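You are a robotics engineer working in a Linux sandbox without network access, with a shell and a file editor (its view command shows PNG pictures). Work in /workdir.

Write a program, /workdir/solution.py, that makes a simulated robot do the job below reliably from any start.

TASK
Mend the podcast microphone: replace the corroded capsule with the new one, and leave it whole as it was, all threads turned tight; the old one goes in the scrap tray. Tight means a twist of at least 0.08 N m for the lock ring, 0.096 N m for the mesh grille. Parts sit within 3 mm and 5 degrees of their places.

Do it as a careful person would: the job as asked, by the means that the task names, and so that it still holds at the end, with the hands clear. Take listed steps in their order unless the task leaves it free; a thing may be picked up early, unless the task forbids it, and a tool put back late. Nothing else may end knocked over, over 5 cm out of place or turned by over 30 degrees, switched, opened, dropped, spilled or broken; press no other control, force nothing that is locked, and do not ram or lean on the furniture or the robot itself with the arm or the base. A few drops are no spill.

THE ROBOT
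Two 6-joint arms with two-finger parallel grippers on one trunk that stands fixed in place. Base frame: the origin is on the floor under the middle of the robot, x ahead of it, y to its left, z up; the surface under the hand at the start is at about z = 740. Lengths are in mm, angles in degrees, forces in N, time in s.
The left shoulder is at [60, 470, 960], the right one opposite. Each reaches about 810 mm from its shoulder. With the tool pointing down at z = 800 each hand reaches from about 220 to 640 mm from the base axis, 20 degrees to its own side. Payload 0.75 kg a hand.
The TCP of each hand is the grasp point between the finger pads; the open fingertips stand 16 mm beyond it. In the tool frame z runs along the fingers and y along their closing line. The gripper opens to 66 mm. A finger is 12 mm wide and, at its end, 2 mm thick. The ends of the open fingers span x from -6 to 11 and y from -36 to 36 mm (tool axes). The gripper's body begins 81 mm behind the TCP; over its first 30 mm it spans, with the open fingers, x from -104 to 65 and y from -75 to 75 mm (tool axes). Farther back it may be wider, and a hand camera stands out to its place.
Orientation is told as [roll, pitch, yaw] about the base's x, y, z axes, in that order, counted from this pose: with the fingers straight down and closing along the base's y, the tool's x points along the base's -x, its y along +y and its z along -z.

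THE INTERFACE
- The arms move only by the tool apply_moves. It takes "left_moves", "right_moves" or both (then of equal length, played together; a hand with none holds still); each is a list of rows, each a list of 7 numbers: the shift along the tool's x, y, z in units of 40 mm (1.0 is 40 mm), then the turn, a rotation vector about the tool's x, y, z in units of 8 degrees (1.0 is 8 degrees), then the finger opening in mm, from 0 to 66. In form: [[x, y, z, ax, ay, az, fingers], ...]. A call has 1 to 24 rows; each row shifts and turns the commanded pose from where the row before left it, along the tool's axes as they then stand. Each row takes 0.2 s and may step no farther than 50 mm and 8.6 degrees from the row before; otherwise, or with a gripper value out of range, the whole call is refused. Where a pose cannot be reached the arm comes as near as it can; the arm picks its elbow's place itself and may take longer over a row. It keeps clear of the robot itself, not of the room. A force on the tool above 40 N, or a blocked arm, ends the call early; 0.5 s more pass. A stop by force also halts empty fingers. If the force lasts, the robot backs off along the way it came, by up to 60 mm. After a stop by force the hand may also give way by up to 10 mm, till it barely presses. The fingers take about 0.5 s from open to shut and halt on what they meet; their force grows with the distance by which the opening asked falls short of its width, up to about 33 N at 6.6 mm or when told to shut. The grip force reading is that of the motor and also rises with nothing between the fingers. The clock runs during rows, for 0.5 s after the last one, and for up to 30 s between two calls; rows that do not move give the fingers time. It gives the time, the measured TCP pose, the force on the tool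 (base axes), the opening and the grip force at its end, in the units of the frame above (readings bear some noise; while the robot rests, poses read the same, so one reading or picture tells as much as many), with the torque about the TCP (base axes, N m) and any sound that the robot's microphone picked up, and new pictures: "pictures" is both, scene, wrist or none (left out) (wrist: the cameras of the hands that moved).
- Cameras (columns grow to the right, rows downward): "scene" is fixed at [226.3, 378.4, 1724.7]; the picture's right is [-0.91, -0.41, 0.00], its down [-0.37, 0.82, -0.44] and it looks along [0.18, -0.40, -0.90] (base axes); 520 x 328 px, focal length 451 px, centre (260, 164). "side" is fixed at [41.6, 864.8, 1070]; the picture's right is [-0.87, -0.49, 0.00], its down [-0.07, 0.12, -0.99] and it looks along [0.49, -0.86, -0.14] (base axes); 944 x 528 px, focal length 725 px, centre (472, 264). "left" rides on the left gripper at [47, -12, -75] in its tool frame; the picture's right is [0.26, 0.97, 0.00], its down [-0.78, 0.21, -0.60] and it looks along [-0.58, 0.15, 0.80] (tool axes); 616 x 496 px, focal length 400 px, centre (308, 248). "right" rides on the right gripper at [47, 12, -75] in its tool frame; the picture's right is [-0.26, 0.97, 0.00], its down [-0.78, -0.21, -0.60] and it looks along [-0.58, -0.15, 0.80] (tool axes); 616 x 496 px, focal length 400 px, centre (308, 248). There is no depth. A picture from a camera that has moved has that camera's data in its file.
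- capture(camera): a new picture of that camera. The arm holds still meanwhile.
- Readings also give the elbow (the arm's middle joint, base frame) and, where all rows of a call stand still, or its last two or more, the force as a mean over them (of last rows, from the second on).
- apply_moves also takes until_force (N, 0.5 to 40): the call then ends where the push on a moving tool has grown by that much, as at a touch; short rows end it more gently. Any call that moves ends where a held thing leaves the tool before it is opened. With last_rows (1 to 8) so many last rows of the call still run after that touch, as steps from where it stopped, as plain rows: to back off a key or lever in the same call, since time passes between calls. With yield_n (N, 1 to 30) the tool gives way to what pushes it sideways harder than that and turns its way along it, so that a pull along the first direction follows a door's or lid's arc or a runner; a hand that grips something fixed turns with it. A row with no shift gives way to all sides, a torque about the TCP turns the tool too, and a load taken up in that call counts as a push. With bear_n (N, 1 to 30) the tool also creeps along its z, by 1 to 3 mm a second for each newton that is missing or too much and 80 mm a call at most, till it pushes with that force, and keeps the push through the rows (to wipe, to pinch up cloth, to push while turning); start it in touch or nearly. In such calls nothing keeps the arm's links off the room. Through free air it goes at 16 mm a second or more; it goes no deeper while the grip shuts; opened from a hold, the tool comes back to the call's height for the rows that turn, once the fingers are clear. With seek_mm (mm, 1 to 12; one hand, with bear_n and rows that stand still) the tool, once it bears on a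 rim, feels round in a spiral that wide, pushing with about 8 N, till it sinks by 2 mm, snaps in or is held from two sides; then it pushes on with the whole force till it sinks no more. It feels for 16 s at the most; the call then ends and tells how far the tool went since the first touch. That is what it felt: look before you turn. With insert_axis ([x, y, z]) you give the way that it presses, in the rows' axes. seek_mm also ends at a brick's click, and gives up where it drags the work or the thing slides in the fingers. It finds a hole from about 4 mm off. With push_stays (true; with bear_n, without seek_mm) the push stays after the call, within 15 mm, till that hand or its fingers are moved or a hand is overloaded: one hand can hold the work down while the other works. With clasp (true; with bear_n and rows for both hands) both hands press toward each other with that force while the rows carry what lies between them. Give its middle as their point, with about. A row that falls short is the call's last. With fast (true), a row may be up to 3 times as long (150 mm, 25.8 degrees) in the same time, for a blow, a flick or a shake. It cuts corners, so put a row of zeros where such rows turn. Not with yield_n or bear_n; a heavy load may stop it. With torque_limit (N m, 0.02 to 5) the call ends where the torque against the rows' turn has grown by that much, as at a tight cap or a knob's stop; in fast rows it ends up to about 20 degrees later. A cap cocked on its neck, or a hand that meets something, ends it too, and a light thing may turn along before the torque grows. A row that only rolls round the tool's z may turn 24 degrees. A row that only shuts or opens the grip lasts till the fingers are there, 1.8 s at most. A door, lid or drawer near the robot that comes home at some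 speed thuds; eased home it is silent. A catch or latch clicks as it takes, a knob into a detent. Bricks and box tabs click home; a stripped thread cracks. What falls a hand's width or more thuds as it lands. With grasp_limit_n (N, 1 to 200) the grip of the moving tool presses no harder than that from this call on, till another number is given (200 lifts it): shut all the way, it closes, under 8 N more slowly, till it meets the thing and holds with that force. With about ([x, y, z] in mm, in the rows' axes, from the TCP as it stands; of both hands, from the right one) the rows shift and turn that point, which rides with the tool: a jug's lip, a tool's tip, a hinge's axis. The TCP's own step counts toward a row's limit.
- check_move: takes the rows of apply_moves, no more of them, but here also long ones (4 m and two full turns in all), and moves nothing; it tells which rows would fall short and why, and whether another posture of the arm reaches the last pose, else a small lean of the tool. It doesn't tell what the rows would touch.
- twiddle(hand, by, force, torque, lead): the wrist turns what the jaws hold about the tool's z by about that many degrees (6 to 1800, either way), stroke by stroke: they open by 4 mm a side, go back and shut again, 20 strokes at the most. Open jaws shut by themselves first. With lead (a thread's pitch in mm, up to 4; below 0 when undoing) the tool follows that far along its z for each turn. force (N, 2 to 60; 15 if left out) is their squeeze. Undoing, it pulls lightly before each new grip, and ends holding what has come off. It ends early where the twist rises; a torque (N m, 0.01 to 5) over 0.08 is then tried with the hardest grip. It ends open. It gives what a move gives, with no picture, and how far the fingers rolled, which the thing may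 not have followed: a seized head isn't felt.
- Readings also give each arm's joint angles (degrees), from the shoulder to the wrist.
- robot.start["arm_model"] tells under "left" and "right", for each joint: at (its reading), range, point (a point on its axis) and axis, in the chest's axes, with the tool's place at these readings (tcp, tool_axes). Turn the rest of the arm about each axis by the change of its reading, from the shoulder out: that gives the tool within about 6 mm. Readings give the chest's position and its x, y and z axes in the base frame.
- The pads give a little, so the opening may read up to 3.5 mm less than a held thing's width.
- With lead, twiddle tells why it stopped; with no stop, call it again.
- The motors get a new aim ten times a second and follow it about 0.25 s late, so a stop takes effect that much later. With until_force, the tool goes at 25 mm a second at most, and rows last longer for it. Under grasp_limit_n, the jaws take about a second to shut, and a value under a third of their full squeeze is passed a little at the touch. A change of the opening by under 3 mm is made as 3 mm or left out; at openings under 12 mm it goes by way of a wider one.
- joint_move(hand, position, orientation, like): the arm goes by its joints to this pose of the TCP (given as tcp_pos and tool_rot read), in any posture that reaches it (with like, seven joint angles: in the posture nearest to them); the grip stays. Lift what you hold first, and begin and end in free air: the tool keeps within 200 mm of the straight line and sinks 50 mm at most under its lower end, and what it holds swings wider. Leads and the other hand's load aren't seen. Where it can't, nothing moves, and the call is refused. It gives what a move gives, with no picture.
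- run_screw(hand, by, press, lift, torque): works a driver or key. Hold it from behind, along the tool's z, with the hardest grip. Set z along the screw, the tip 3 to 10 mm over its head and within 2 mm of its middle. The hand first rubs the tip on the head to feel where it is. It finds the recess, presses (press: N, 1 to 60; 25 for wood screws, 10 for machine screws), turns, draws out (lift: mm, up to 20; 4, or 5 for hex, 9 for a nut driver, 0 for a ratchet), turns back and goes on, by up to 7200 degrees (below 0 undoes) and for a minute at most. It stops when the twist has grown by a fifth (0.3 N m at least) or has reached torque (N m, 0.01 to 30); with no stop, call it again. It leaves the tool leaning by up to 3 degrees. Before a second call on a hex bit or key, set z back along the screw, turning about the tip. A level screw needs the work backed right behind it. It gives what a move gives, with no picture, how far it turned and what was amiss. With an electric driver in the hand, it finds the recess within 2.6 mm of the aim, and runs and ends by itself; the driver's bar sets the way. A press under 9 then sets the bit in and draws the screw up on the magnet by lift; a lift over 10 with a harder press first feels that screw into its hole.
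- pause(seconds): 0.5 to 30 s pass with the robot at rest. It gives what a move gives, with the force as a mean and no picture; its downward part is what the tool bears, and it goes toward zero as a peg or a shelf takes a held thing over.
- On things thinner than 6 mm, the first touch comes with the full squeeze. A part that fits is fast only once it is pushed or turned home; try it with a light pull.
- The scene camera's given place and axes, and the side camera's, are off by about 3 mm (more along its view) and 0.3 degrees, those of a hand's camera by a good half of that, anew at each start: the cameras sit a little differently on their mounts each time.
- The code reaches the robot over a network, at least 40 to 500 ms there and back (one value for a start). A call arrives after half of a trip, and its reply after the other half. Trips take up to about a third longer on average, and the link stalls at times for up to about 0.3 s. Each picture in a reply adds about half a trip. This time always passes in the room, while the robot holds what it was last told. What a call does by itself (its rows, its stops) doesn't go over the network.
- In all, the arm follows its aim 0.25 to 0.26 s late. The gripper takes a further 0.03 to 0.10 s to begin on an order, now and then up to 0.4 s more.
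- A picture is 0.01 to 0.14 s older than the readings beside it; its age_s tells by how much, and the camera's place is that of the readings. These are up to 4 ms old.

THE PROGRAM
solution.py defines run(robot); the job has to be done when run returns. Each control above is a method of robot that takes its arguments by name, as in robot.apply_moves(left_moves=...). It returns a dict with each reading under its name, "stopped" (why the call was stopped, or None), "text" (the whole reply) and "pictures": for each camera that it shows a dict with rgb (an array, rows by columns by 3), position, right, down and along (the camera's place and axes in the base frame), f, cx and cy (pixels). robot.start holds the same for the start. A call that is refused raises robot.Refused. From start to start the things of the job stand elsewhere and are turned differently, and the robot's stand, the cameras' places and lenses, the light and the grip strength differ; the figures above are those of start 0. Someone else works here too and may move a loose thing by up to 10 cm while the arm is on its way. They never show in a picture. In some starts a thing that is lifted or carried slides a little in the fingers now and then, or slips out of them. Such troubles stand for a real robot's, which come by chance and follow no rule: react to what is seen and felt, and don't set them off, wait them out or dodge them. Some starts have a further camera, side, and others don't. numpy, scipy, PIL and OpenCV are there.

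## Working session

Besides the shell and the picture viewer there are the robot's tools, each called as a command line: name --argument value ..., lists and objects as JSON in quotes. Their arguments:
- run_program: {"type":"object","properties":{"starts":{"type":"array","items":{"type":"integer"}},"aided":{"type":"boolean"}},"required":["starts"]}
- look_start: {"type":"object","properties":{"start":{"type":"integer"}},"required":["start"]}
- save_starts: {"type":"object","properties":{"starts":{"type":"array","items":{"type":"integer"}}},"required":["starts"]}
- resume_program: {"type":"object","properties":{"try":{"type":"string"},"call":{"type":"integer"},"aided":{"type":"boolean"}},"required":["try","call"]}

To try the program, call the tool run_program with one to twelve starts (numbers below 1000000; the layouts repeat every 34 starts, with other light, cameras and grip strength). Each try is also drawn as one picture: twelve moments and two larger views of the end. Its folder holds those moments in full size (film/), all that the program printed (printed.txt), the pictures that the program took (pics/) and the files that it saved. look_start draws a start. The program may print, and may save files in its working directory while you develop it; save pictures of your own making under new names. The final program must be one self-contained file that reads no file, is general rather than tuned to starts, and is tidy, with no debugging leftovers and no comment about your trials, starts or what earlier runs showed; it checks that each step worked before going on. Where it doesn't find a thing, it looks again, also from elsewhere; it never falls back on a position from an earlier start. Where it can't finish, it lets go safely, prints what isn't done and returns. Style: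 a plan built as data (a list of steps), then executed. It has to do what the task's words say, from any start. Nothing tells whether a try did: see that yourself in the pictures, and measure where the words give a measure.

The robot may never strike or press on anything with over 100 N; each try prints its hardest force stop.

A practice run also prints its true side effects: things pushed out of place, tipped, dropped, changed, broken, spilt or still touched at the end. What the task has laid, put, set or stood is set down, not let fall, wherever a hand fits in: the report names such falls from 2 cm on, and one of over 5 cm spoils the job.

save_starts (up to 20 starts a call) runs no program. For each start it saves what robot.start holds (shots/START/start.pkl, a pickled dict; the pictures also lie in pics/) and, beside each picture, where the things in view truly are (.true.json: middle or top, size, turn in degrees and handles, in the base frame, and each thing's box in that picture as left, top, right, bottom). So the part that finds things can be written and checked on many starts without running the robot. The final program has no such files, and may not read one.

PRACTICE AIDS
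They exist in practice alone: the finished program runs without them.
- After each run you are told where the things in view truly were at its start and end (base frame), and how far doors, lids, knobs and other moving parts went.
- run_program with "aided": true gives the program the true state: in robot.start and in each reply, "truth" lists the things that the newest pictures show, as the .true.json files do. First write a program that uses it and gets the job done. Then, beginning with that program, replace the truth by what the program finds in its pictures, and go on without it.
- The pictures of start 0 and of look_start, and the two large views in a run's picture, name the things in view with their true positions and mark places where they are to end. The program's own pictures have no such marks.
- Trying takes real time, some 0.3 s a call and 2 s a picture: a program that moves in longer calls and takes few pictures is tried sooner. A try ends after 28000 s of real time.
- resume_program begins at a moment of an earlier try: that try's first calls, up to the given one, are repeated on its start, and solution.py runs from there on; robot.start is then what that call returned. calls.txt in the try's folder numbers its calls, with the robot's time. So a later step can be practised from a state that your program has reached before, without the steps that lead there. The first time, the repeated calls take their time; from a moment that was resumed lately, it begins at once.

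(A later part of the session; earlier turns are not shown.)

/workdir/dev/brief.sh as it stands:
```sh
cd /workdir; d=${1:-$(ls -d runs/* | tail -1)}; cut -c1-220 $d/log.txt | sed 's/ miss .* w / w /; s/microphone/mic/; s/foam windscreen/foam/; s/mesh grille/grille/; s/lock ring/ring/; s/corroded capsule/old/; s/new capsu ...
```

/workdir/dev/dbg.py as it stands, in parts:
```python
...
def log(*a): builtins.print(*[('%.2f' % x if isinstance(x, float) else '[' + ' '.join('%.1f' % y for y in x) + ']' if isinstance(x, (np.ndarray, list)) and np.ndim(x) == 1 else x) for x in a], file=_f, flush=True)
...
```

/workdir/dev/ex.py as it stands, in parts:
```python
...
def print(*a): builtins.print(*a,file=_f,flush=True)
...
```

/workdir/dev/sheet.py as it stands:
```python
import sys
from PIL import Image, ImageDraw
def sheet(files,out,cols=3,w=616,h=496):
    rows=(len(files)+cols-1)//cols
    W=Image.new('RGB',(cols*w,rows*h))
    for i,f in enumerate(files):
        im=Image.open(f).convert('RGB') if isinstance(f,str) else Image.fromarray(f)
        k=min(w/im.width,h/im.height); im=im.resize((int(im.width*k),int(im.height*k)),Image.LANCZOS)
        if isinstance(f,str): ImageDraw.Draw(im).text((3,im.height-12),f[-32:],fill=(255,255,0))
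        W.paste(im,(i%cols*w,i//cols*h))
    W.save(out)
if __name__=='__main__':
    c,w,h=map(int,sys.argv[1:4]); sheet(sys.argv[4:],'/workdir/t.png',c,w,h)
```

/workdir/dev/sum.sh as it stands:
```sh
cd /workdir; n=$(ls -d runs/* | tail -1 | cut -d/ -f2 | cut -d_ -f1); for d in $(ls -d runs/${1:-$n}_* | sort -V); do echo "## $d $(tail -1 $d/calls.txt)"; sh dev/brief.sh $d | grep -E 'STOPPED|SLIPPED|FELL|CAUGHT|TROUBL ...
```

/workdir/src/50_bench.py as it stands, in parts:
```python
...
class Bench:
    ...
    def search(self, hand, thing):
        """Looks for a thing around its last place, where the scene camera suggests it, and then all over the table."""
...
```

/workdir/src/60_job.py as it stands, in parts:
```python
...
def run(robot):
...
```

run_program --starts '[2,3,4,5,6,7,8,10,11,12,13,14]' --aided true

```text
start 2: the program ran to its end; ended at 927 s after 609 calls; force stops 0; side effects: none; picture: runs/033_start2/film.png
truly, at the start (base frame, mm): podcast microphone middle [495.0, 108.0, 796.0], turned -62.0 degrees; new capsule middle [313.0, 88.0, 755.0], turned 75.0 degrees; foam windscreen middle [495.0, 108.0, 876.0], turned -62.0 degrees; mesh grille middle [495.0, 108.0, 864.0], turned -62.0 degrees; scrap tray top [502.0, -70.0, 744.0], turned -90.0 degrees; capsule holder middle [362.0, -40.0, 746.0], turned 90.0 degrees; scrap tray middle [502.0, -70.0, 753.0], turned -90.0 degrees; black keycap middle [362.0, 456.0, 745.0], turned -84.0 degrees; orange keycap middle [422.0, 456.0, 745.0], turned -99.0 degrees; purple keycap middle [362.0, 508.0, 745.0], turned -92.0 degrees; blue keycap middle [422.0, 508.0, 745.0], turned -84.0 degrees; jog wheel middle [542.0, 450.0, 748.0], turned 90.0 degrees; red plug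 middle [408.0, -425.0, 745.0], turned 90.0 degrees; green keycap middle [482.0, 508.0, 745.0], turned -90.0 degrees; leaflet middle [730.0, 148.0, 873.0], turned -99.0 degrees; red keycap middle [362.0, 560.0, 745.0], turned -94.0 degrees
truly, at the end (base frame, mm): podcast microphone middle [473.0, 125.0, 796.0], turned -64.0 degrees; new capsule middle [473.0, 125.0, 859.0], turned 91.0 degrees; foam windscreen middle [473.0, 126.0, 876.0], turned -62.0 degrees; mesh grille middle [473.0, 125.0, 864.0], turned 118.0 degrees; corroded capsule middle [509.0, -74.0, 759.0], turned -74.0 degrees; scrap tray top [502.0, -70.0, 744.0], turned -90.0 degrees; red keycap middle [362.0, 560.0, 745.0], turned -94.0 degrees; purple keycap middle [362.0, 508.0, 745.0], turned -92.0 degrees; white keycap middle [422.0, 560.0, 745.0], turned -99.0 degrees; black keycap middle [362.0, 456.0, 745.0], turned -84.0 degrees; blue keycap middle [422.0, 508.0, 745.0], turned -84.0 degrees; orange keycap middle [422.0, 456.0, 745.0], turned -99.0 degrees; red plug middle [408.0, -465.0, 745.0], turned 90.0 degrees; yellow keycap middle [482.0, 560.0, 745.0], turned -92.0 degrees; keypad case middle [462.0, 710.0, 757.0], turned -90.0 degrees; green keycap middle [482.0, 508.0, 745.0], turned -90.0 degrees
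The microphone is mended.

start 3: the program ran to its end; ended at 1155 s after 606 calls; force stops 0; side effects: none; picture: runs/033_start3/film.png
truly, at the start (base frame, mm): podcast microphone middle [528.0, 119.0, 796.0], turned -100.0 degrees; new capsule middle [292.0, -166.0, 755.0], turned -122.0 degrees; foam windscreen middle [528.0, 119.0, 876.0], turned -100.0 degrees; mesh grille middle [528.0, 119.0, 864.0], turned -100.0 degrees; scrap tray top [343.0, 6.0, 744.0], turned 100.0 degrees; capsule holder middle [362.0, -90.0, 746.0], turned 90.0 degrees; scrap tray middle [343.0, 6.0, 753.0], turned 100.0 degrees; black keycap middle [362.0, 406.0, 745.0], turned -84.0 degrees; orange keycap middle [422.0, 406.0, 745.0], turned -99.0 degrees
truly, at the end (base frame, mm): podcast microphone middle [492.0, 155.0, 796.0], turned -97.0 degrees; new capsule middle [492.0, 155.0, 859.0], turned -88.0 degrees; foam windscreen middle [492.0, 155.0, 876.0], turned -100.0 degrees; mesh grille middle [492.0, 155.0, 864.0], turned 91.0 degrees; corroded capsule middle [345.0, 8.0, 759.0], turned -121.0 degrees; scrap tray top [344.0, 5.0, 744.0], turned 99.0 degrees; red keycap middle [362.0, 510.0, 745.0], turned -94.0 degrees; red plug middle [408.0, -515.0, 745.0], turned 90.0 degrees; purple keycap middle [362.0, 458.0, 745.0], turned -92.0 degrees; white keycap middle [422.0, 510.0, 745.0], turned -99.0 degrees; red plug middle [408.0, -475.0, 745.0], turned 90.0 degrees; keypad case middle [462.0, 660.0, 757.0], turned -90.0 degrees; blue keycap middle [422.0, 458.0, 745.0], turned -84.0 degrees; black keycap middle [362.0, 406.0, 745.0], turned -84.0 degrees; yellow keycap middle [482.0, 510.0, 745.0], turned -92.0 degrees; orange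 keycap middle [422.0, 406.0, 745.0], turned -99.0 degrees
The microphone is mended.

start 4: the program ran to its end; ended at 775 s after 402 calls; force stops 0; side effects: none; picture: runs/033_start4/film.png
truly, at the start (base frame, mm): podcast microphone middle [436.0, 84.0, 796.0], turned -51.0 degrees; new capsule middle [292.0, -167.0, 755.0], turned 125.0 degrees; foam windscreen middle [436.0, 84.0, 876.0], turned -51.0 degrees; mesh grille middle [436.0, 84.0, 864.0], turned -51.0 degrees; scrap tray top [446.0, -71.0, 744.0], turned 79.0 degrees; capsule holder middle [362.0, -90.0, 746.0], turned 90.0 degrees; scrap tray middle [446.0, -71.0, 753.0], turned 79.0 degrees; black keycap middle [362.0, 406.0, 745.0], turned -84.0 degrees; orange keycap middle [422.0, 406.0, 745.0], turned -99.0 degrees; purple keycap middle [362.0, 458.0, 745.0], turned -92.0 degrees; blue keycap middle [422.0, 458.0, 745.0], turned -84.0 degrees; jog wheel middle [542.0, 400.0, 748.0], turned 90.0 degrees
truly, at the end (base frame, mm): podcast microphone middle [437.0, 84.0, 796.0], turned -51.0 degrees; new capsule middle [437.0, 84.0, 859.0], turned 123.0 degrees; foam windscreen middle [295.0, 45.0, 769.0], turned -67.0 degrees; mesh grille middle [310.0, 156.0, 769.0], turned 142.0 degrees; corroded capsule middle [441.0, -80.0, 759.0], turned -61.0 degrees; scrap tray top [449.0, -76.0, 744.0], turned 79.0 degrees; scrap tray middle [449.0, -76.0, 753.0], turned 79.0 degrees; capsule holder middle [362.0, -90.0, 746.0], turned 90.0 degrees; red plug middle [408.0, -515.0, 745.0], turned 90.0 degrees; red plug middle [408.0, -475.0, 745.0], turned 90.0 degrees; leaflet middle [772.0, 34.0, 873.0], turned -102.0 degrees; orange keycap middle [422.0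, 406.0, 745.0], turned -99.0 degrees; black keycap middle [362.0, 406.0, 745.0], turned -84.0 degrees; jog wheel middle [542.0, 400.0, 748.0], turned 90.0 degrees; red patch lead middle [524.0, -495.0, 742.0]; blue keycap middle [422.0, 458.0, 745.0], turned -84.0 degrees
Stopped, because the new capsule does not go on. Not done: put the new capsule in; put the lock ring on; tighten the lock ring; put the mesh grille on; tighten the mesh grille; push the foam windscreen on; take the hands away.

start 5: the program ran to its end; ended at 385 s after 231 calls; force stops 0; side effects: mic capsule old is still touched; picture: runs/033_start5/film.png
truly, at the start (base frame, mm): podcast microphone middle [524.0, 120.0, 796.0], turned -134.0 degrees; new capsule middle [299.0, -7.0, 755.0], turned 160.0 degrees; foam windscreen middle [524.0, 120.0, 876.0], turned -134.0 degrees; mesh grille middle [524.0, 120.0, 864.0], turned -134.0 degrees; scrap tray top [491.0, -82.0, 744.0], turned -126.0 degrees; capsule holder middle [362.0, -90.0, 746.0], turned 90.0 degrees; scrap tray middle [491.0, -82.0, 753.0], turned -126.0 degrees; black keycap middle [362.0, 406.0, 745.0], turned -84.0 degrees; orange keycap middle [422.0, 406.0, 745.0], turned -99.0 degrees; purple keycap middle [362.0, 458.0, 745.0], turned -92.0 degrees; blue keycap middle [422.0, 458.0, 745.0], turned -84.0 degrees; jog wheel middle [542.0, 400.0, 748.0], turned 90.0 degrees; green keycap middle [482.0, 458.0, 745.0], turned -90.0 degrees; red keycap middle [362.0, 510.0, 745.0], turned -94.0 degrees; white keycap middle [422.0, 510.0, 745.0], turned -99.0 degrees; yellow keycap middle [482.0, 510.0, 745.0], turned -92.0 degrees
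truly, at the end (base frame, mm): podcast microphone middle [492.0, 148.0, 796.0], turned -134.0 degrees; new capsule middle [299.0, -7.0, 755.0], turned 160.0 degrees; foam windscreen middle [365.0, 87.0, 769.0], turned -149.0 degrees; lock ring middle [518.0, 289.0, 747.0], turned 79.0 degrees; mesh grille middle [400.0, 261.0, 769.0], turned 49.0 degrees; corroded capsule middle [495.0, -83.0, 769.0], turned -150.0 degrees; scrap tray top [491.0, -82.0, 744.0], turned -126.0 degrees; scrap tray middle [491.0, -82.0, 753.0], turned -126.0 degrees; capsule holder middle [362.0, -90.0, 746.0], turned 90.0 degrees; leaflet middle [721.0, 18.0, 873.0], turned -89.0 degrees; red plug middle [408.0, -515.0, 745.0], turned 90.0 degrees; red plug middle [408.0, -475.0, 745.0], turned 90.0 degrees; red patch lead middle [524.0, -495.0, 742.0]
Stopped, because the left hand does not reach [496. -86. 750.]. Not done: put the corroded capsule in the scrap tray; put the new capsule in; put the lock ring on; tighten the lock ring; put the mesh grille on; tighten the mesh grille; push the foam windscreen on; take the hands away.

start 6: the program ran to its end; ended at 500 s after 265 calls; force stops 0; side effects: none; picture: runs/033_start6/film.png
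truly, at the start (base frame, mm): podcast microphone middle [322.0, 33.0, 796.0], turned -113.0 degrees; new capsule middle [450.0, -19.0, 755.0], turned 128.0 degrees; foam windscreen middle [322.0, 33.0, 876.0], turned -113.0 degrees; mesh grille middle [322.0, 33.0, 864.0], turned -113.0 degrees; scrap tray top [462.0, -134.0, 744.0], turned 121.0 degrees; capsule holder middle [362.0, -140.0, 746.0], turned 90.0 degrees; scrap tray middle [462.0, -134.0, 753.0], turned 121.0 degrees; black keycap middle [362.0, 356.0, 745.0], turned -84.0 degrees; orange keycap middle [422.0, 356.0, 745.0], turned -99.0 degrees; leaflet middle [651.0, 43.0, 873.0], turned -87.0 degrees; purple keycap middle [362.0, 408.0, 745.0], turned -92.0 degrees; blue keycap middle [422.0, 408.0, 745.0], turned -84.0 degrees; jog wheel middle [542.0, 350.0, 748.0], turned 90.0 degrees; green keycap middle [482.0, 408.0, 745.0], turned -90.0 degrees
truly, at the end (base frame, mm): podcast microphone middle [322.0, 33.0, 796.0], turned -112.0 degrees; new capsule middle [450.0, -19.0, 755.0], turned 128.0 degrees; foam windscreen middle [363.0, 175.0, 769.0], turned -99.0 degrees; lock ring middle [441.0, 122.0, 747.0], turned 99.0 degrees; mesh grille middle [268.0, 170.0, 769.0], turned 79.0 degrees; corroded capsule middle [228.0, -27.0, 755.0], turned -124.0 degrees; scrap tray top [462.0, -134.0, 744.0], turned 121.0 degrees; capsule holder middle [362.0, -140.0, 746.0], turned 90.0 degrees; scrap tray middle [462.0, -134.0, 753.0], turned 121.0 degrees; red keycap middle [362.0, 460.0, 745.0], turned -94.0 degrees; keypad case middle [462.0, 610.0, 757.0], turned -90.0 degrees; white keycap middle [422.0, 460.0, 745.0], turned -99.0 degrees; purple keycap middle [362.0, 408.0, 745.0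], turned -92.0 degrees; blue keycap middle [422.0, 408.0, 745.0], turned -84.0 degrees; yellow keycap middle [482.0, 460.0, 745.0], turned -92.0 degrees; black keycap middle [362.0, 356.0, 745.0], turned -84.0 degrees
Stopped, because the corroded capsule cannot be brought to the tray. Not done: put the corroded capsule in the scrap tray; put the new capsule in; put the lock ring on; tighten the lock ring; put the mesh grille on; tighten the mesh grille; push the foam windscreen on; take the hands away.

start 7: the program ran to its end; ended at 1038 s after 581 calls; force stops 0; side effects: none; picture: runs/033_start7/film.png
truly, at the start (base frame, mm): podcast microphone middle [369.0, 96.0, 796.0], turned -101.0 degrees; new capsule middle [387.0, -48.0, 755.0], turned -75.0 degrees; foam windscreen middle [369.0, 96.0, 876.0], turned -101.0 degrees; mesh grille middle [369.0, 96.0, 864.0], turned -101.0 degrees; scrap tray top [402.0, -170.0, 744.0], turned -90.0 degrees; capsule holder middle [262.0, -140.0, 746.0], turned 90.0 degrees; scrap tray middle [402.0, -170.0, 753.0], turned -90.0 degrees; orange keycap middle [322.0, 356.0, 745.0], turned -99.0 degrees; jog wheel middle [442.0, 350.0, 748.0], turned 90.0 degrees; black keycap middle [262.0, 356.0, 745.0], turned -84.0 degrees; blue keycap middle [322.0, 408.0, 745.0], turned -84.0 degrees; green keycap middle [382.0, 408.0, 745.0], turned -90.0 degrees; leaflet middle [606.0, 105.0, 873.0], turned -93.0 degrees; purple keycap middle [262.0, 408.0, 745.0], turned -92.0 degrees; white keycap middle [322.0, 460.0, 745.0], turned -99.0 degrees; yellow keycap middle [382.0, 460.0, 745.0], turned -92.0 degrees
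truly, at the end (base frame, mm): podcast microphone middle [370.0, 95.0, 796.0], turned -102.0 degrees; new capsule middle [370.0, 95.0, 859.0], turned -71.0 degrees; foam windscreen middle [370.0, 95.0, 876.0], turned -104.0 degrees; mesh grille middle [370.0, 95.0, 864.0], turned 65.0 degrees; corroded capsule middle [407.0, -175.0, 759.0], turned -135.0 degrees; scrap tray top [403.0, -169.0, 744.0], turned -90.0 degrees; keypad case middle [362.0, 610.0, 757.0], turned -90.0 degrees; red plug middle [308.0, -565.0, 745.0], turned 90.0 degrees; red plug middle [308.0, -525.0, 745.0], turned 90.0 degrees; red keycap middle [262.0, 460.0, 745.0], turned -94.0 degrees; white keycap middle [322.0, 460.0, 745.0], turned -99.0 degrees; red patch lead middle [424.0, -545.0, 742.0]; yellow keycap middle [382.0, 460.0, 745.0], turned -92.0 degrees; purple keycap middle [262.0, 408.0, 745.0], turned -92.0 degrees; blue keycap middle [322.0, 408.0, 745.0], turned -84.0 degrees; green keycap middle [382.0, 408.0, 745.0], turned -90.0 degrees
The microphone is mended.

start 8: the program ran to its end; ended at 861 s after 579 calls; force stops 0; side effects: none; picture: runs/033_start8/film.png
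truly, at the start (base frame, mm): podcast microphone middle [316.0, -9.0, 796.0], turned -71.0 degrees; new capsule middle [492.0, 29.0, 755.0], turned -50.0 degrees; foam windscreen middle [316.0, -9.0, 876.0], turned -71.0 degrees; mesh grille middle [316.0, -9.0, 864.0], turned -71.0 degrees; scrap tray top [481.0, -72.0, 744.0], turned 72.0 degrees; capsule holder middle [362.0, -140.0, 746.0], turned 90.0 degrees; scrap tray middle [481.0, -72.0, 753.0], turned 72.0 degrees; black keycap middle [362.0, 356.0, 745.0], turned -84.0 degrees; orange keycap middle [422.0, 356.0, 745.0], turned -99.0 degrees; purple keycap middle [362.0, 408.0, 745.0], turned -92.0 degrees; leaflet middle [706.0, 88.0, 873.0], turned -84.0 degrees; blue keycap middle [422.0, 408.0, 745.0], turned -84.0 degrees; jog wheel middle [542.0, 350.0, 748.0], turned 90.0 degrees; green keycap middle [482.0, 408.0, 745.0], turned -90.0 degrees; red keycap middle [362.0, 460.0, 745.0], turned -94.0 degrees
truly, at the end (base frame, mm): podcast microphone middle [316.0, -10.0, 796.0], turned -71.0 degrees; new capsule middle [316.0, -10.0, 859.0], turned -69.0 degrees; foam windscreen middle [317.0, -11.0, 876.0], turned -72.0 degrees; mesh grille middle [316.0, -10.0, 864.0], turned 95.0 degrees; corroded capsule middle [489.0, -77.0, 759.0], turned -62.0 degrees; scrap tray top [481.0, -72.0, 744.0], turned 72.0 degrees; red plug middle [408.0, -565.0, 745.0], turned 90.0 degrees; red plug middle [408.0, -525.0, 745.0], turned 90.0 degrees; red keycap middle [362.0, 460.0, 745.0], turned -94.0 degrees; keypad case middle [462.0, 610.0, 757.0], turned -90.0 degrees; white keycap middle [422.0, 460.0, 745.0], turned -99.0 degrees; purple keycap middle [362.0, 408.0, 745.0], turned -92.0 degrees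; blue keycap middle [422.0, 408.0, 745.0], turned -84.0 degrees; yellow keycap middle [482.0, 460.0, 745.0], turned -92.0 degrees; black keycap middle [362.0, 356.0, 745.0], turned -84.0 degrees; red patch lead middle [524.0, -545.0, 742.0]
The microphone is mended.

start 10: the program ran to its end; ended at 407 s after 241 calls; force stops 0; side effects: none; picture: runs/033_start10/film.png
truly, at the start (base frame, mm): podcast microphone middle [458.0, 79.0, 796.0], turned -16.0 degrees; new capsule middle [295.0, -168.0, 755.0], turned 24.0 degrees; foam windscreen middle [458.0, 79.0, 876.0], turned -16.0 degrees; mesh grille middle [458.0, 79.0, 864.0], turned -16.0 degrees; scrap tray top [478.0, -144.0, 744.0], turned 71.0 degrees; capsule holder middle [362.0, -140.0, 746.0], turned 90.0 degrees; scrap tray middle [478.0, -144.0, 753.0], turned 71.0 degrees; black keycap middle [362.0, 356.0, 745.0], turned -84.0 degrees; orange keycap middle [422.0, 356.0, 745.0], turned -99.0 degrees; purple keycap middle [362.0, 408.0, 745.0], turned -92.0 degrees; blue keycap middle [422.0, 408.0, 745.0], turned -84.0 degrees
truly, at the end (base frame, mm): podcast microphone middle [444.0, 90.0, 796.0], turned -15.0 degrees; new capsule middle [295.0, -168.0, 755.0], turned 24.0 degrees; foam windscreen middle [315.0, 25.0, 769.0], turned -31.0 degrees; lock ring middle [496.0, 221.0, 747.0], turned -167.0 degrees; mesh grille middle [339.0, 186.0, 769.0], turned 167.0 degrees; scrap tray top [478.0, -144.0, 744.0], turned 71.0 degrees; capsule holder middle [362.0, -140.0, 746.0], turned 90.0 degrees; scrap tray middle [478.0, -144.0, 753.0], turned 71.0 degrees; red plug middle [408.0, -565.0, 745.0], turned 90.0 degrees; red plug middle [408.0, -525.0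, 745.0], turned 90.0 degrees; leaflet middle [661.0, 85.0, 873.0], turned -88.0 degrees; red patch lead middle [524.0, -545.0, 742.0]; black keycap middle [362.0, 356.0, 745.0], turned -84.0 degrees
Stopped, because no hand gets at the corroded capsule. Not done: put the corroded capsule in the scrap tray; put the new capsule in; put the lock ring on; tighten the lock ring; put the mesh grille on; tighten the mesh grille; push the foam windscreen on; take the hands away.

start 11: the program ran to its end; ended at 514 s after 297 calls; force stops 0; side effects: mic capsule old was dropped, not set down; picture: runs/033_start11/film.png
truly, at the start (base frame, mm): podcast microphone middle [414.0, 79.0, 796.0], turned -106.0 degrees; new capsule middle [618.0, 89.0, 755.0], turned -174.0 degrees; foam windscreen middle [414.0, 79.0, 876.0], turned -106.0 degrees; mesh grille middle [414.0, 79.0, 864.0], turned -106.0 degrees; scrap tray top [552.0, -70.0, 744.0], turned -90.0 degrees; capsule holder middle [412.0, -40.0, 746.0], turned 90.0 degrees; scrap tray middle [552.0, -70.0, 753.0], turned -90.0 degrees
truly, at the end (base frame, mm): podcast microphone middle [414.0, 79.0, 796.0], turned -106.0 degrees; new capsule middle [559.0, -74.0, 759.0], turned 130.0 degrees; foam windscreen middle [465.0, 218.0, 769.0], turned -91.0 degrees; lock ring middle [415.0, 285.0, 747.0], turned 103.0 degrees; mesh grille middle [359.0, 214.0, 769.0], turned 81.0 degrees; corroded capsule middle [372.0, -20.0, 752.0], turned -97.0 degrees; scrap tray top [555.0, -68.0, 744.0], turned -90.0 degrees; capsule holder middle [415.0, -41.0, 746.0], turned 89.0 degrees; scrap tray middle [555.0, -68.0, 753.0], turned -90.0 degrees; red keycap middle [412.0, 560.0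, 745.0], turned -94.0 degrees; purple keycap middle [412.0, 508.0, 745.0], turned -92.0 degrees; black keycap middle [412.0, 456.0, 745.0], turned -84.0 degrees; white keycap middle [472.0, 560.0, 745.0], turned -99.0 degrees; blue keycap middle [472.0, 508.0, 745.0], turned -84.0 degrees; orange keycap middle [472.0, 456.0, 745.0], turned -99.0 degrees; yellow keycap middle [532.0, 560.0, 745.0], turned -92.0 degrees
Stopped, because no hand gets at the new capsule. Not done: put the new capsule in; put the lock ring on; tighten the lock ring; put the mesh grille on; tighten the mesh grille; push the foam windscreen on; take the hands away.

start 12: the program ran to its end; ended at 439 s after 251 calls; force stops 0; side effects: mic capsule old is still touched; picture: runs/033_start12/film.png
truly, at the start (base frame, mm): podcast microphone middle [401.0, 90.0, 796.0], turned -122.0 degrees; new capsule middle [361.0, -161.0, 755.0], turned 68.0 degrees; foam windscreen middle [401.0, 90.0, 876.0], turned -122.0 degrees; mesh grille middle [401.0, 90.0, 864.0], turned -122.0 degrees; scrap tray top [457.0, -106.0, 744.0], turned 177.0 degrees; capsule holder middle [362.0, -90.0, 746.0], turned 90.0 degrees; scrap tray middle [457.0, -106.0, 753.0], turned 177.0 degrees; black keycap middle [362.0, 406.0, 745.0], turned -84.0 degrees; orange keycap middle [422.0, 406.0, 745.0], turned -99.0 degrees; purple keycap middle [362.0, 458.0, 745.0], turned -92.0 degrees; blue keycap middle [422.0, 458.0, 745.0], turned -84.0 degrees; jog wheel middle [542.0, 400.0, 748.0], turned 90.0 degrees; leaflet middle [713.0, 111.0, 873.0], turned -81.0 degrees; green keycap middle [482.0, 458.0, 745.0], turned -90.0 degrees; red plug middle [408.0, -475.0, 745.0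], turned 90.0 degrees
truly, at the end (base frame, mm): podcast microphone middle [401.0, 90.0, 796.0], turned -122.0 degrees; new capsule middle [361.0, -161.0, 755.0], turned 68.0 degrees; foam windscreen middle [434.0, 230.0, 769.0], turned -107.0 degrees; mesh grille middle [281.0, 18.0, 769.0], turned 38.0 degrees; corroded capsule middle [471.0, -104.0, 770.0], turned -128.0 degrees; scrap tray top [457.0, -106.0, 744.0], turned 177.0 degrees; scrap tray middle [457.0, -106.0, 753.0], turned 177.0 degrees; capsule holder middle [362.0, -90.0, 746.0], turned 90.0 degrees; red plug middle [408.0, -515.0, 745.0], turned 90.0 degrees; red plug middle [408.0, -475.0, 745.0], turned 90.0 degrees; leaflet middle [713.0, 111.0, 873.0], turned -81.0 degrees; red patch lead middle [524.0, -495.0, 742.0]
Stopped, because the left hand does not reach [ 464. -114.  754.]. Not done: put the corroded capsule in the scrap tray; put the new capsule in; put the lock ring on; tighten the lock ring; put the mesh grille on; tighten the mesh grille; push the foam windscreen on; take the hands away.

start 13: the program ran to its end; ended at 522 s after 304 calls; force stops 0; side effects: none; picture: runs/033_start13/film.png
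truly, at the start (base frame, mm): podcast microphone middle [432.0, 87.0, 796.0], turned -143.0 degrees; new capsule middle [420.0, -92.0, 755.0], turned -38.0 degrees; foam windscreen middle [432.0, 87.0, 876.0], turned -143.0 degrees; mesh grille middle [432.0, 87.0, 864.0], turned -143.0 degrees; scrap tray top [502.0, -70.0, 744.0], turned -90.0 degrees; capsule holder middle [362.0, -40.0, 746.0], turned 90.0 degrees; scrap tray middle [502.0, -70.0, 753.0], turned -90.0 degrees
truly, at the end (base frame, mm): podcast microphone middle [432.0, 87.0, 796.0], turned -143.0 degrees; new capsule middle [420.0, -92.0, 755.0], turned -38.0 degrees; foam windscreen middle [442.0, 234.0, 769.0], turned -130.0 degrees; lock ring middle [354.0, 204.0, 747.0], turned 38.0 degrees; mesh grille middle [289.0, 61.0, 769.0], turned 19.0 degrees; corroded capsule middle [509.0, -68.0, 759.0], turned -148.0 degrees; scrap tray top [502.0, -70.0, 744.0], turned -90.0 degrees; capsule holder middle [362.0, -40.0, 746.0], turned 90.0 degrees; red plug middle [408.0, -465.0, 745.0], turned 90.0 degrees; red plug middle [408.0, -425.0, 745.0], turned 90.0 degrees; scrap tray middle [502.0, -70.0, 753.0], turned -90.0 degrees; red patch lead middle [524.0, -445.0, 742.0]
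Stopped, because the new capsule does not go on. Not done: put the new capsule in; put the lock ring on; tighten the lock ring; put the mesh grille on; tighten the mesh grille; push the foam windscreen on; take the hands away.

start 14: the program ran to its end; ended at 722 s after 434 calls; force stops 0; side effects: none; picture: runs/033_start14/film.png
truly, at the start (base frame, mm): podcast microphone middle [453.0, 207.0, 796.0], turned -91.0 degrees; new capsule middle [343.0, 126.0, 755.0], turned 4.0 degrees; foam windscreen middle [453.0, 207.0, 876.0], turned -91.0 degrees; mesh grille middle [453.0, 207.0, 864.0], turned -91.0 degrees; scrap tray top [552.0, 30.0, 744.0], turned -90.0 degrees; capsule holder middle [412.0, 60.0, 746.0], turned 90.0 degrees; scrap tray middle [552.0, 30.0, 753.0], turned -90.0 degrees; red plug middle [458.0, -325.0, 745.0], turned 90.0 degrees; black keycap middle [412.0, 556.0, 745.0], turned -84.0 degrees; orange keycap middle [472.0, 556.0, 745.0], turned -99.0 degrees
truly, at the end (base frame, mm): podcast microphone middle [453.0, 206.0, 796.0], turned -91.0 degrees; new capsule middle [453.0, 206.0, 859.0], turned 21.0 degrees; foam windscreen middle [481.0, 348.0, 769.0], turned -71.0 degrees; mesh grille middle [453.0, 206.0, 867.0], turned 90.0 degrees; corroded capsule middle [555.0, 25.0, 759.0], turned -100.0 degrees; scrap tray top [553.0, 29.0, 744.0], turned -90.0 degrees; capsule holder middle [412.0, 60.0, 746.0], turned 90.0 degrees; scrap tray middle [553.0, 29.0, 753.0], turned -90.0 degrees; leaflet middle [749.0, 175.0, 873.0], turned -97.0 degrees; orange keycap middle [472.0, 556.0, 745.0], turned -99.0 degrees; black keycap middle [412.0, 556.0, 745.0], turned -84.0 degrees; red plug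 middle [458.0, -365.0, 745.0], turned 90.0 degrees; jog wheel middle [592.0, 550.0, 748.0], turned 90.0 degrees; red plug middle [458.0, -325.0, 745.0], turned 90.0 degrees; blue keycap middle [472.0, 608.0, 745.0], turned -84.0 degrees; purple keycap middle [412.0, 608.0, 745.0], turned -92.0 degrees
Stopped, because the mesh grille does not sit right. Not done: put the mesh grille on; tighten the mesh grille; push the foam windscreen on; take the hands away.
```

```bash
cd /workdir; sh dev/sum.sh
```

```text
## runs/033_start2 609 926.7 s apply_moves
rise -0.08; rise 3.14; stroke 0.22 473 125 796 y-63; rise 0.06; rise 2.88; stroke 0.19 473 125 796 y-64; rise -2.43; rise -0.05; 
## runs/033_start3 606 1154.7 s apply_moves
CAUGHT t609 at [491.6 146.1 850.1] w 18.8  T new 493 151 867 y-90 t1 | micro 493 150 796 y-99 t0
rise 0.17; rise 3.16; stroke 0.25 493 151 796 y-99; rise -0.07; rise 2.86; stroke 0.19 492 155 796 y-97; rise -0.13; STOPPED t1101 at [366.2 211.0 739.8] w 50.9 stopped in row 3 (left hand): the held thing left the tool 
rise -0.03; 
## runs/033_start4 402 774.6 s capture
TROUBLE the new does not go on

## runs/033_start5 231 385.2 s apply_moves
TROUBLE the left hand does not reach [496. -86. 750.]

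## runs/033_start6 265 500.2 s capture
TROUBLE the old cannot be brought to the tray

## runs/033_start7 581 1037.6 s apply_moves
CAUGHT t494 at [370.8 95.9 852.0] w 19.0  T new 370 95 867 y-67 t0 | micro 369 96 796 y-101 t0
rise 0.13; rise 2.92; stroke 0.18 370 95 796 y-101; rise 0.24; rise 2.91; stroke 0.20 370 95 796 y-102; rise -0.03; STOPPED t976 at [410.8 237.5 739.1] w 50.4 stopped in row 3 (left hand): the held thing left the tool 
CAUGHT t1011 at [369.9 95.7 855.2] w 53.6  T foam 369 96 886 y-104 t3 | micro 370 95 796 y-102 t0
rise 0.02; 
## runs/033_start8 579 860.5 s apply_moves
rise 0.52; rise 3.05; stroke 0.19 316 -10 796 y-71; rise 0.15; CAUGHT t634 at [320.0 -12.0 856.4] w 39.6  T grille 320 -10 888 y108 t3 | micro 316 -10 796 y-71 t0
rise 2.85; stroke 0.20 316 -10 796 y-71; rise -0.13; rise -0.01; 
## runs/033_start10 241 406.6 s capture
STOPPED t389 at [445.0 90.6 864.8] w 0.0 stopped in row 5 (left hand): the held thing left the tool 
SLIPPED t390 at [445.0 90.7 865.0] w 0.0  T micro 444 90 796 y-15 t0 | old 444 90 859 y-15 t0
FELL T micro 444 90 796 y-15 t0 | new 295 -168 755 y24 t0 | corr 444 90 859 y-15 t0 | ring 496 221 747 y-167 t0 | grille 339 186 769 y167 t0 | foam 315 25 769 y-31 t0
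TROUBLE no hand gets at the old

## runs/033_start11 297 513.9 s capture
STOPPED t371 at [302.5 2.0 798.9] w 0.0 stopped in row 8 (left hand): the held thing left the tool heard: thud 
SLIPPED t372 at [302.3 2.8 799.0] w 0.0  T micro 414 79 796 y-106 t0 | old 372 -20 752 y-97 t98
FELL T micro 414 79 796 y-106 t0 | new 618 89 755 y-174 t0 | corr 372 -20 752 y-97 t98 | ring 415 285 747 y103 t0 | grille 359 214 769 y81 t0 | foam 465 218 769 y-91 t0
TROUBLE no hand gets at the new

## runs/033_start12 251 439.2 s apply_moves
TROUBLE the left hand does not reach [ 464. -114.  754.]

## runs/033_start13 304 522.0 s capture
TROUBLE the new does not go on

## runs/033_start14 434 721.5 s capture
rise -0.02; rise 2.58; stroke 0.23 453 206 796 y-91; rise -0.32; rise -0.21; TROUBLE the grille does not sit right
```

```bash
cd /workdir; b() { sh dev/brief.sh runs/033_start$1 | cut -c1-150; }; echo == 4; b 4 | sed -n '/put the new in/,$p' | grep -v down | head -50; echo == 6; b 6 | sed -n '/put the old/,$p' | grep -v '^  down' | head -34;  echo == 13; b 13 | sed -n '/put the new in/,$p' | head -14; echo == 14; b 14 | tail -9
```

```text
== 4
== put the new in t442
way new left 0
  #39 see new [473.2 454.6 740.9] d [1.4 7.3 -1.2 0.0 0.0] score 0.22 dbt 0.65
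  #40 see new [420.6 397.5 741.3] d [4.1 -0.3 0.7 -0.0 -0.6] score 0.39 dbt 0.55
  #41 see new [475.3 448.6 741.2] d [2.0 0.3 0.6 0.1 -0.3] score 0.41 dbt 0.55
  #42 see new [414.9 448.3 739.8] d [-0.7 0.1 -0.2 0.0 0.1] score 0.49 dbt 0.55
way new left 0
  #43 see new [414.4 455.4 737.6] d [-0.5 7.1 -2.2 0.0 0.0] score 0.23 dbt 0.65
  #44 see new [471.4 447.6 741.8] d [1.9 -0.3 0.7 -0.0 -0.4] score 0.48 dbt 0.56
  #45 see new [415.2 395.5 741.4] d [1.9 -1.6 0.6 -0.2 -0.3] score 0.35 dbt 0.56
  #46 see new [417.5 448.4 741.9] d [3.3 0.2 0.9 0.0 -0.6] score 0.37 dbt 0.55
way new left 0
  #47 see new [472.9 454.6 740.7] d [1.2 7.0 -1.1 0.0 -0.0] score 0.22 dbt 0.65
  #48 see new [418.1 399.6 740.5] d [2.5 1.0 0.3 0.1 -0.4] score 0.45 dbt 0.55
  #49 see new [416.4 449.3 740.5] d [1.5 0.8 0.3 0.1 -0.2] score 0.44 dbt 0.55
  #50 see new [473.7 448.2 741.2] d [2.2 -1.2 0.5 -0.2 -0.4] score 0.37 dbt 0.55
way new left 0
  #51 see new [411.6 405.0 738.7] d [-6.8 5.3 -1.8 0.0 0.1] score 0.19 dbt 0.66
  #52 see new [357.5 397.8 740.6] d [2.3 -0.1 0.4 -0.0 -0.3] score 0.34 dbt 0.55
  #53 see new [416.3 448.1 742.5] d [3.8 1.2 1.2 0.2 -0.6] score 0.34 dbt 0.55
  #54 see new [470.3 446.5 741.2] d [1.3 0.3 0.4 0.1 -0.3] score 0.41 dbt 0.56
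  #55 see new [415.3 444.5 742.3] d [3.3 1.3 1.1 0.3 -0.5] score 0.35 dbt 0.55
  #56 see new [413.2 394.8 741.4] d [2.0 1.7 0.7 0.3 -0.3] score 0.41 dbt 0.55
  #57 see new [356.2 396.8 740.8] d [1.4 1.8 0.4 0.3 -0.2] score 0.35 dbt 0.55
  #58 see new [478.9 448.6 740.5] d [1.9 -2.2 0.2 -0.3 -0.3] score 0.36 dbt 0.56
  #59 see new [420.2 449.5 740.0] d [-1.2 -0.4 -0.0 -0.0 0.2] score 0.49 dbt 0.57
  #60 see new [629.0 450.7 745.6] d [4.8 3.1 2.2 0.4 -1.1] score 0.27 dbt 0.56
way new left 0
  #61 see new [415.7 455.2 737.6] d [-4.4 5.7 -2.4 0.1 0.0] score 0.23 dbt 0.65
  #62 see new [415.3 395.8 741.3] d [2.0 -1.4 0.6 -0.2 -0.3] score 0.42 dbt 0.55
  #63 see new [471.4 448.0 741.8] d [1.9 -0.0 0.8 -0.0 -0.4] score 0.41 dbt 0.56
  #64 see new [415.6 448.4 741.3] d [2.2 0.2 0.7 0.0 -0.4] score 0.37 dbt 0.55
  #65 see new [417.9 446.2 741.4] d [2.4 1.3 0.7 0.2 -0.4] score 0.31 dbt 0.55
  #66 see new [415.9 396.0 741.0] d [2.4 1.2 0.5 0.2 -0.4] score 0.42 dbt 0.55
  #67 see new [359.0 394.6 740.2] d [2.0 0.4 0.1 0.1 -0.3] score 0.43 dbt 0.56
  #68 see new [628.7 -127.3 746.9] d [4.3 -1.8 3.4 -0.6 -0.9] score 0.23 dbt 0.59
  #69 see new [469.9 -202.3 747.0] d [-1.6 -5.3 3.3 -1.1 0.2] score 0.12 dbt 0.62
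  #70 see new [439.8 -193.4 739.6] d [3.0 0.4 -0.0 0.0 -0.3] score 0.17 dbt 0.62
  #71 see new [638.5 445.6 746.7] d [5.3 5.3 2.8 1.1 -0.8] score 0.30 dbt 0.55
  #72 see new [716.7 245.6 744.6] d [5.2 -5.4 2.3 -0.8 -0.9] score 0.20 dbt 0.57
  #73 see new [719.3 206.8 736.0] d [-3.9 1.5 -1.7 0.3 0.8] score 0.39 dbt 0.56
  #74 see new [682.3 -199.7 740.6] d [-1.3 -1.1 0.1 -0.2 0.1] score 0.24 dbt 0.57
  #75 see new [667.2 12.6 743.9] d [6.1 3.7 1.9 0.3 -1.0] score 0.25 dbt 0.58
  #76 see new [696.7 154.7 747.1] d [5.1 4.5 3.1 0.7 -1.1] score 0.28 dbt 0.59
  #77 see new [286.0 -166.1 739.7] d [0.1 -0.1 -0.3 0.0 0.0] score 0.73 dbt 0.55
  #78 see new [291.1 -212.3 741.8] d [-2.2 -4.1 1.0 -0.6 0.2] score 0.22 dbt 0.56
  #79 see new [342.2 -86.5 738.0] d [-2.2 -0.3 -0.7 -0.1 0.4] score 0.34 dbt 0.58
way new left 25
  #80 see new [294.9 -162.8 738.0] d [8.9 3.3 -1.7 0.1 -0.0] score 0.80 dbt 0.40
way new left 25
== 6
== put the old in the scrap tray t352
  tray [468.0 -130.0 740.0] [0.0 0.0 120.0] 0.92
way old left 0
  #38 see mic [327.5 37.1 740.0] d [0.0 0.2 -0.0 -0.0 0.0] score 0.88 dbt 0.09
  #39 see mic [327.5 37.3 740.1] d [-0.1 0.2 0.1 -0.1 -0.0] score 0.86 dbt 0.08
grip old t373 at [326.6 37.7 844.3] w 18.9  
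lift stays 1.00 comes 0.32 t376 at [327.1 35.4 856.8] w 18.9  T micro 322 33 796 y-112 t0 | old 322 31 872 y-112 t0
  #40 hold old [1.5 0.2 31.4] [1.1 -0.0] d [-0.3 0.1 0.2 -0.0 -1.1] score 0.74
  #41 see old [233.8 -22.4 739.9] d [-0.6 0.4 -0.2 -0.1 0.1] score 0.85 dbt 0.56
set down t394 at [234.0 -22.3 739.8] w 35.9  T old 228 -27 755 y-124 t0 | micro 322 33 796 y-112 t0
way old right 0
  #42 see mic [327.3 22.8 731.8] d [-2.2 -7.1 -2.7 -2.9 -0.8] score 0.93 dbt 0.27
align right [-2.1 -2.2 -0.2] [47.5 11.8 -77.8] 2
  #43 see old [234.2 -32.7 741.1] d [0.7 -10.3 1.2 0.0 0.3] score 0.86 dbt 0.53
way old right 0
  #44 see old [233.3 -32.6 741.2] d [-0.8 0.1 0.1 0.1 0.2] score 0.84 dbt 0.60
  #45 see old [233.4 -32.4 740.8] d [0.3 0.1 -0.4 0.1 0.3] score 0.82 dbt 0.60
way old right 0
  #46 see old [233.7 -32.6 740.4] d [0.5 -0.3 -0.4 0.1 0.2] score 0.85 dbt 0.61
  #47 see old [233.7 -32.5 741.0] d [0.1 0.1 0.5 0.1 0.2] score 0.80 dbt 0.61
way old right 0
  #48 see old [233.5 -32.2 740.7] d [-0.0 0.2 -0.2 0.1 0.2] score 0.84 dbt 0.63
  #49 see old [233.6 -32.4 741.0] d [0.2 -0.3 0.2 0.1 0.2] score 0.82 dbt 0.61
way old right 0
  #50 see old [233.3 -32.2 740.8] d [-0.1 0.0 -0.2 0.1 0.1] score 0.87 dbt 0.63
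  #51 see old [233.3 -32.2 741.0] d [0.1 -0.0 0.2 0.1 0.2] score 0.83 dbt 0.61
way old right 0
  #52 see old [233.7 -32.2 740.9] d [0.5 -0.1 -0.1 0.1 0.1] score 0.86 dbt 0.63
  #53 see old [233.6 -32.1 741.1] d [0.0 0.1 0.2 0.1 0.2] score 0.80 dbt 0.62
way old right 0
  #54 see old [233.7 -32.1 740.9] d [0.3 -0.1 -0.3 0.0 0.1] score 0.80 dbt 0.64
  #55 see old [233.3 -31.9 741.4] d [-0.3 0.2 0.5 0.1 0.2] score 0.81 dbt 0.62
way old right 0
  #56 see old [233.5 -32.0 741.3] d [0.4 -0.2 -0.1 0.1 0.1] score 0.85 dbt 0.65
== 13
== put the new in t394
way new left 0
  #42 see new [198.9 -38.1 734.6] d [-2.9 11.8 -1.2 0.2 0.0] score 0.60 dbt 0.58
way new left 0
  #43 see new [198.5 -34.1 734.1] d [-0.4 3.8 -0.5 0.1 0.0] score 0.60 dbt 0.60
  #44 see new [198.7 -32.4 733.5] d [0.1 1.6 -0.6 0.1 -0.0] score 0.49 dbt 0.61
way new left 0
  #45 see new [197.8 -27.6 733.5] d [-0.8 6.3 -0.6 0.1 -0.0] score 0.58 dbt 0.63
  #46 see new [199.0 -24.9 732.4] d [1.0 2.4 -1.1 0.2 -0.1] score 0.61 dbt 0.59
way new left 0
  #47 see new [200.0 -17.2 731.3] d [0.8 7.4 -1.0 0.2 -0.1] score 0.63 dbt 0.61
  #48 see new [199.4 -16.5 730.4] d [-0.6 0.5 -0.9 0.1 -0.0] score 0.58 dbt 0.60
way new left 0
  #49 see new [199.9 -12.3 729.8] d [0.5 3.9 -0.5 0.1 0.0] score 0.60 dbt 0.62
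== 14
  down 105 [-0.4 -0.9 104.9]
  down 101 [-0.1 -1.1 101.9]
  down 97 [-0.3 -0.4 97.3]
  down 93 [-0.1 -0.5 97.2]
put on t721 at [451.9 202.1 839.8] w 56.7  T grille 453 206 867 y90 t0 | micro 453 206 796 y-91 t0
  #67 see mic [452.0 202.9 740.5] d [-0.3 -0.4 -0.3 0.0 -0.0] score 0.67 dbt 0.08
  #68 see grille [452.5 202.2 835.3] d [0.5 -0.6 -3.2 0.3 0.0] score 0.39 dbt 0.28
rise -0.21
TROUBLE the grille does not sit right
```

```bash
cd /workdir; cat > /tmp/s.py <<'E'
import glob,re,subprocess
fs=[]
for s in (2,3,4,5,6,7,8,10,11,12,13,14):
    d='runs/033_start%d'%s
    L=[l for l in open(d+'/log.txt') if 'see new' in l and float(l.split('score')[1].split()[0])>.5]
    for l in L[:1]+L[1:2]:
        n=int(re.search(r'#(\d+)',l).group(1)); fs.append('%s/m%03d.jpg'%(d,n)); print(s,l[:100].strip())
    L=[l for l in open(d+'/log.txt') if 'see corr' in l]
    if s in (6,7,11):
      for l in L[:3]:
        n=int(re.search(r'#(\d+)',l).group(1)); fs.append('%s/m%03d.jpg'%(d,n)); print(s,l[:110].strip())
subprocess.run(['python3','dev/sheet.py','8','180','180']+fs)
E
python3 /tmp/s.py; cat runs/033_start6/calls.txt | tail -12; ls runs/033_start6/pics | tail -4
```

```text
2 #17 see new capsule [312.1 82.9 741.8] d [1.1 -3.1 0.7 -0.5 -0.2] score 0.58 dbt 0.54
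2 #48 see new capsule [310.9 81.7 739.3] d [-1.4 -0.9 -2.5 -0.0 -0.2] score 0.78 dbt 0.43
3 #13 see new capsule [294.9 -167.2 739.0] d [-0.7 0.5 -0.6 0.1 0.1] score 0.63 dbt 0.55
3 #45 see new capsule [288.4 -169.3 739.0] d [-6.3 -2.0 -0.0 -0.3 0.3] score 0.83 dbt 0.43
4 #77 see new capsule [286.0 -166.1 739.7] d [0.1 -0.1 -0.3 0.0 0.0] score 0.73 dbt 0.55
4 #80 see new capsule [294.9 -162.8 738.0] d [8.9 3.3 -1.7 0.1 -0.0] score 0.80 dbt 0.40
5 #7 see new capsule [302.9 -8.0 739.9] d [0.6 0.0 -0.2 -0.0 -0.1] score 0.70 dbt 0.54
6 #41 see corroded capsule [233.8 -22.4 739.9] d [-0.6 0.4 -0.2 -0.1 0.1] score 0.85 dbt 0.56
6 #43 see corroded capsule [234.2 -32.7 741.1] d [0.7 -10.3 1.2 0.0 0.3] score 0.86 dbt 0.53
6 #44 see corroded capsule [233.3 -32.6 741.2] d [-0.8 0.1 0.1 0.1 0.2] score 0.84 dbt 0.60
7 #7 see new capsule [387.9 -48.0 740.6] d [0.0 -0.2 0.6 0.0 0.0] score 0.76 dbt 0.55
7 #42 see new capsule [388.0 -45.8 740.6] d [0.0 2.1 0.1 0.0 -0.1] score 0.86 dbt 0.42
7 #35 see corroded capsule [309.0 -37.2 741.1] d [0.3 -0.5 0.0 0.0 -0.1] score 0.89 dbt 0.53
7 #37 see corroded capsule [307.1 -34.3 739.9] d [-1.9 2.9 -1.2 0.0 -0.1] score 0.88 dbt 0.57
7 #38 see corroded capsule [307.0 -34.5 740.0] d [-0.1 -0.3 0.1 -0.1 -0.1] score 0.85 dbt 0.52
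8 #10 see new capsule [492.1 30.3 739.2] d [-1.1 0.1 -0.4 0.0 0.2] score 0.63 dbt 0.54
8 #39 see new capsule [492.0 27.6 739.5] d [0.0 -2.6 0.3 -0.1 0.0] score 0.83 dbt 0.39
11 #7 see new capsule [511.0 -50.6 747.5] d [4.5 -3.1 2.8 -0.4 -1.2] score 0.51 dbt 0.56
11 #34 see corroded capsule [368.4 -14.1 743.2] d [3.9 -1.1 1.3 -0.3 -0.6] score 0.61 dbt 0.55
11 #35 see corroded capsule [512.6 -86.9 744.5] d [2.4 -0.1 1.1 -0.2 -0.6] score 0.44 dbt 0.54
11 #36 see corroded capsule [484.8 -151.3 740.1] d [0.5 0.5 0.0 0.1 -0.1] score 0.15 dbt 0.61
12 #13 see new capsule [357.6 -164.8 740.3] d [-0.4 -1.8 0.0 -0.3 -0.0] score 0.66 dbt 0.56
13 #13 see new capsule [202.0 -51.1 735.9] d [-2.4 10.5 -2.1 1.6 0.4] score 0.51 dbt 0.55
13 #42 see new capsule [198.9 -38.1 734.6] d [-2.9 11.8 -1.2 0.2 0.0] score 0.60 dbt 0.58
14 #15 see new capsule [339.2 120.0 740.1] d [-1.8 4.0 -0.2 0.5 0.3] score 0.76 dbt 0.53
14 #42 see new capsule [340.3 120.4 741.2] d [1.2 0.1 1.1 0.0 0.0] score 0.75 dbt 0.40
254 479.5 s apply_moves
255 479.9 s capture
256 482.5 s apply_moves
257 485.6 s apply_moves
258 485.9 s capture
259 489.6 s apply_moves
260 489.9 s capture
261 492.4 s apply_moves
262 495.4 s apply_moves
263 495.8 s capture
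264 499.8 s apply_moves
265 500.2 s capture
306_right.json
306_right.png
308_right.json
308_right.png
```

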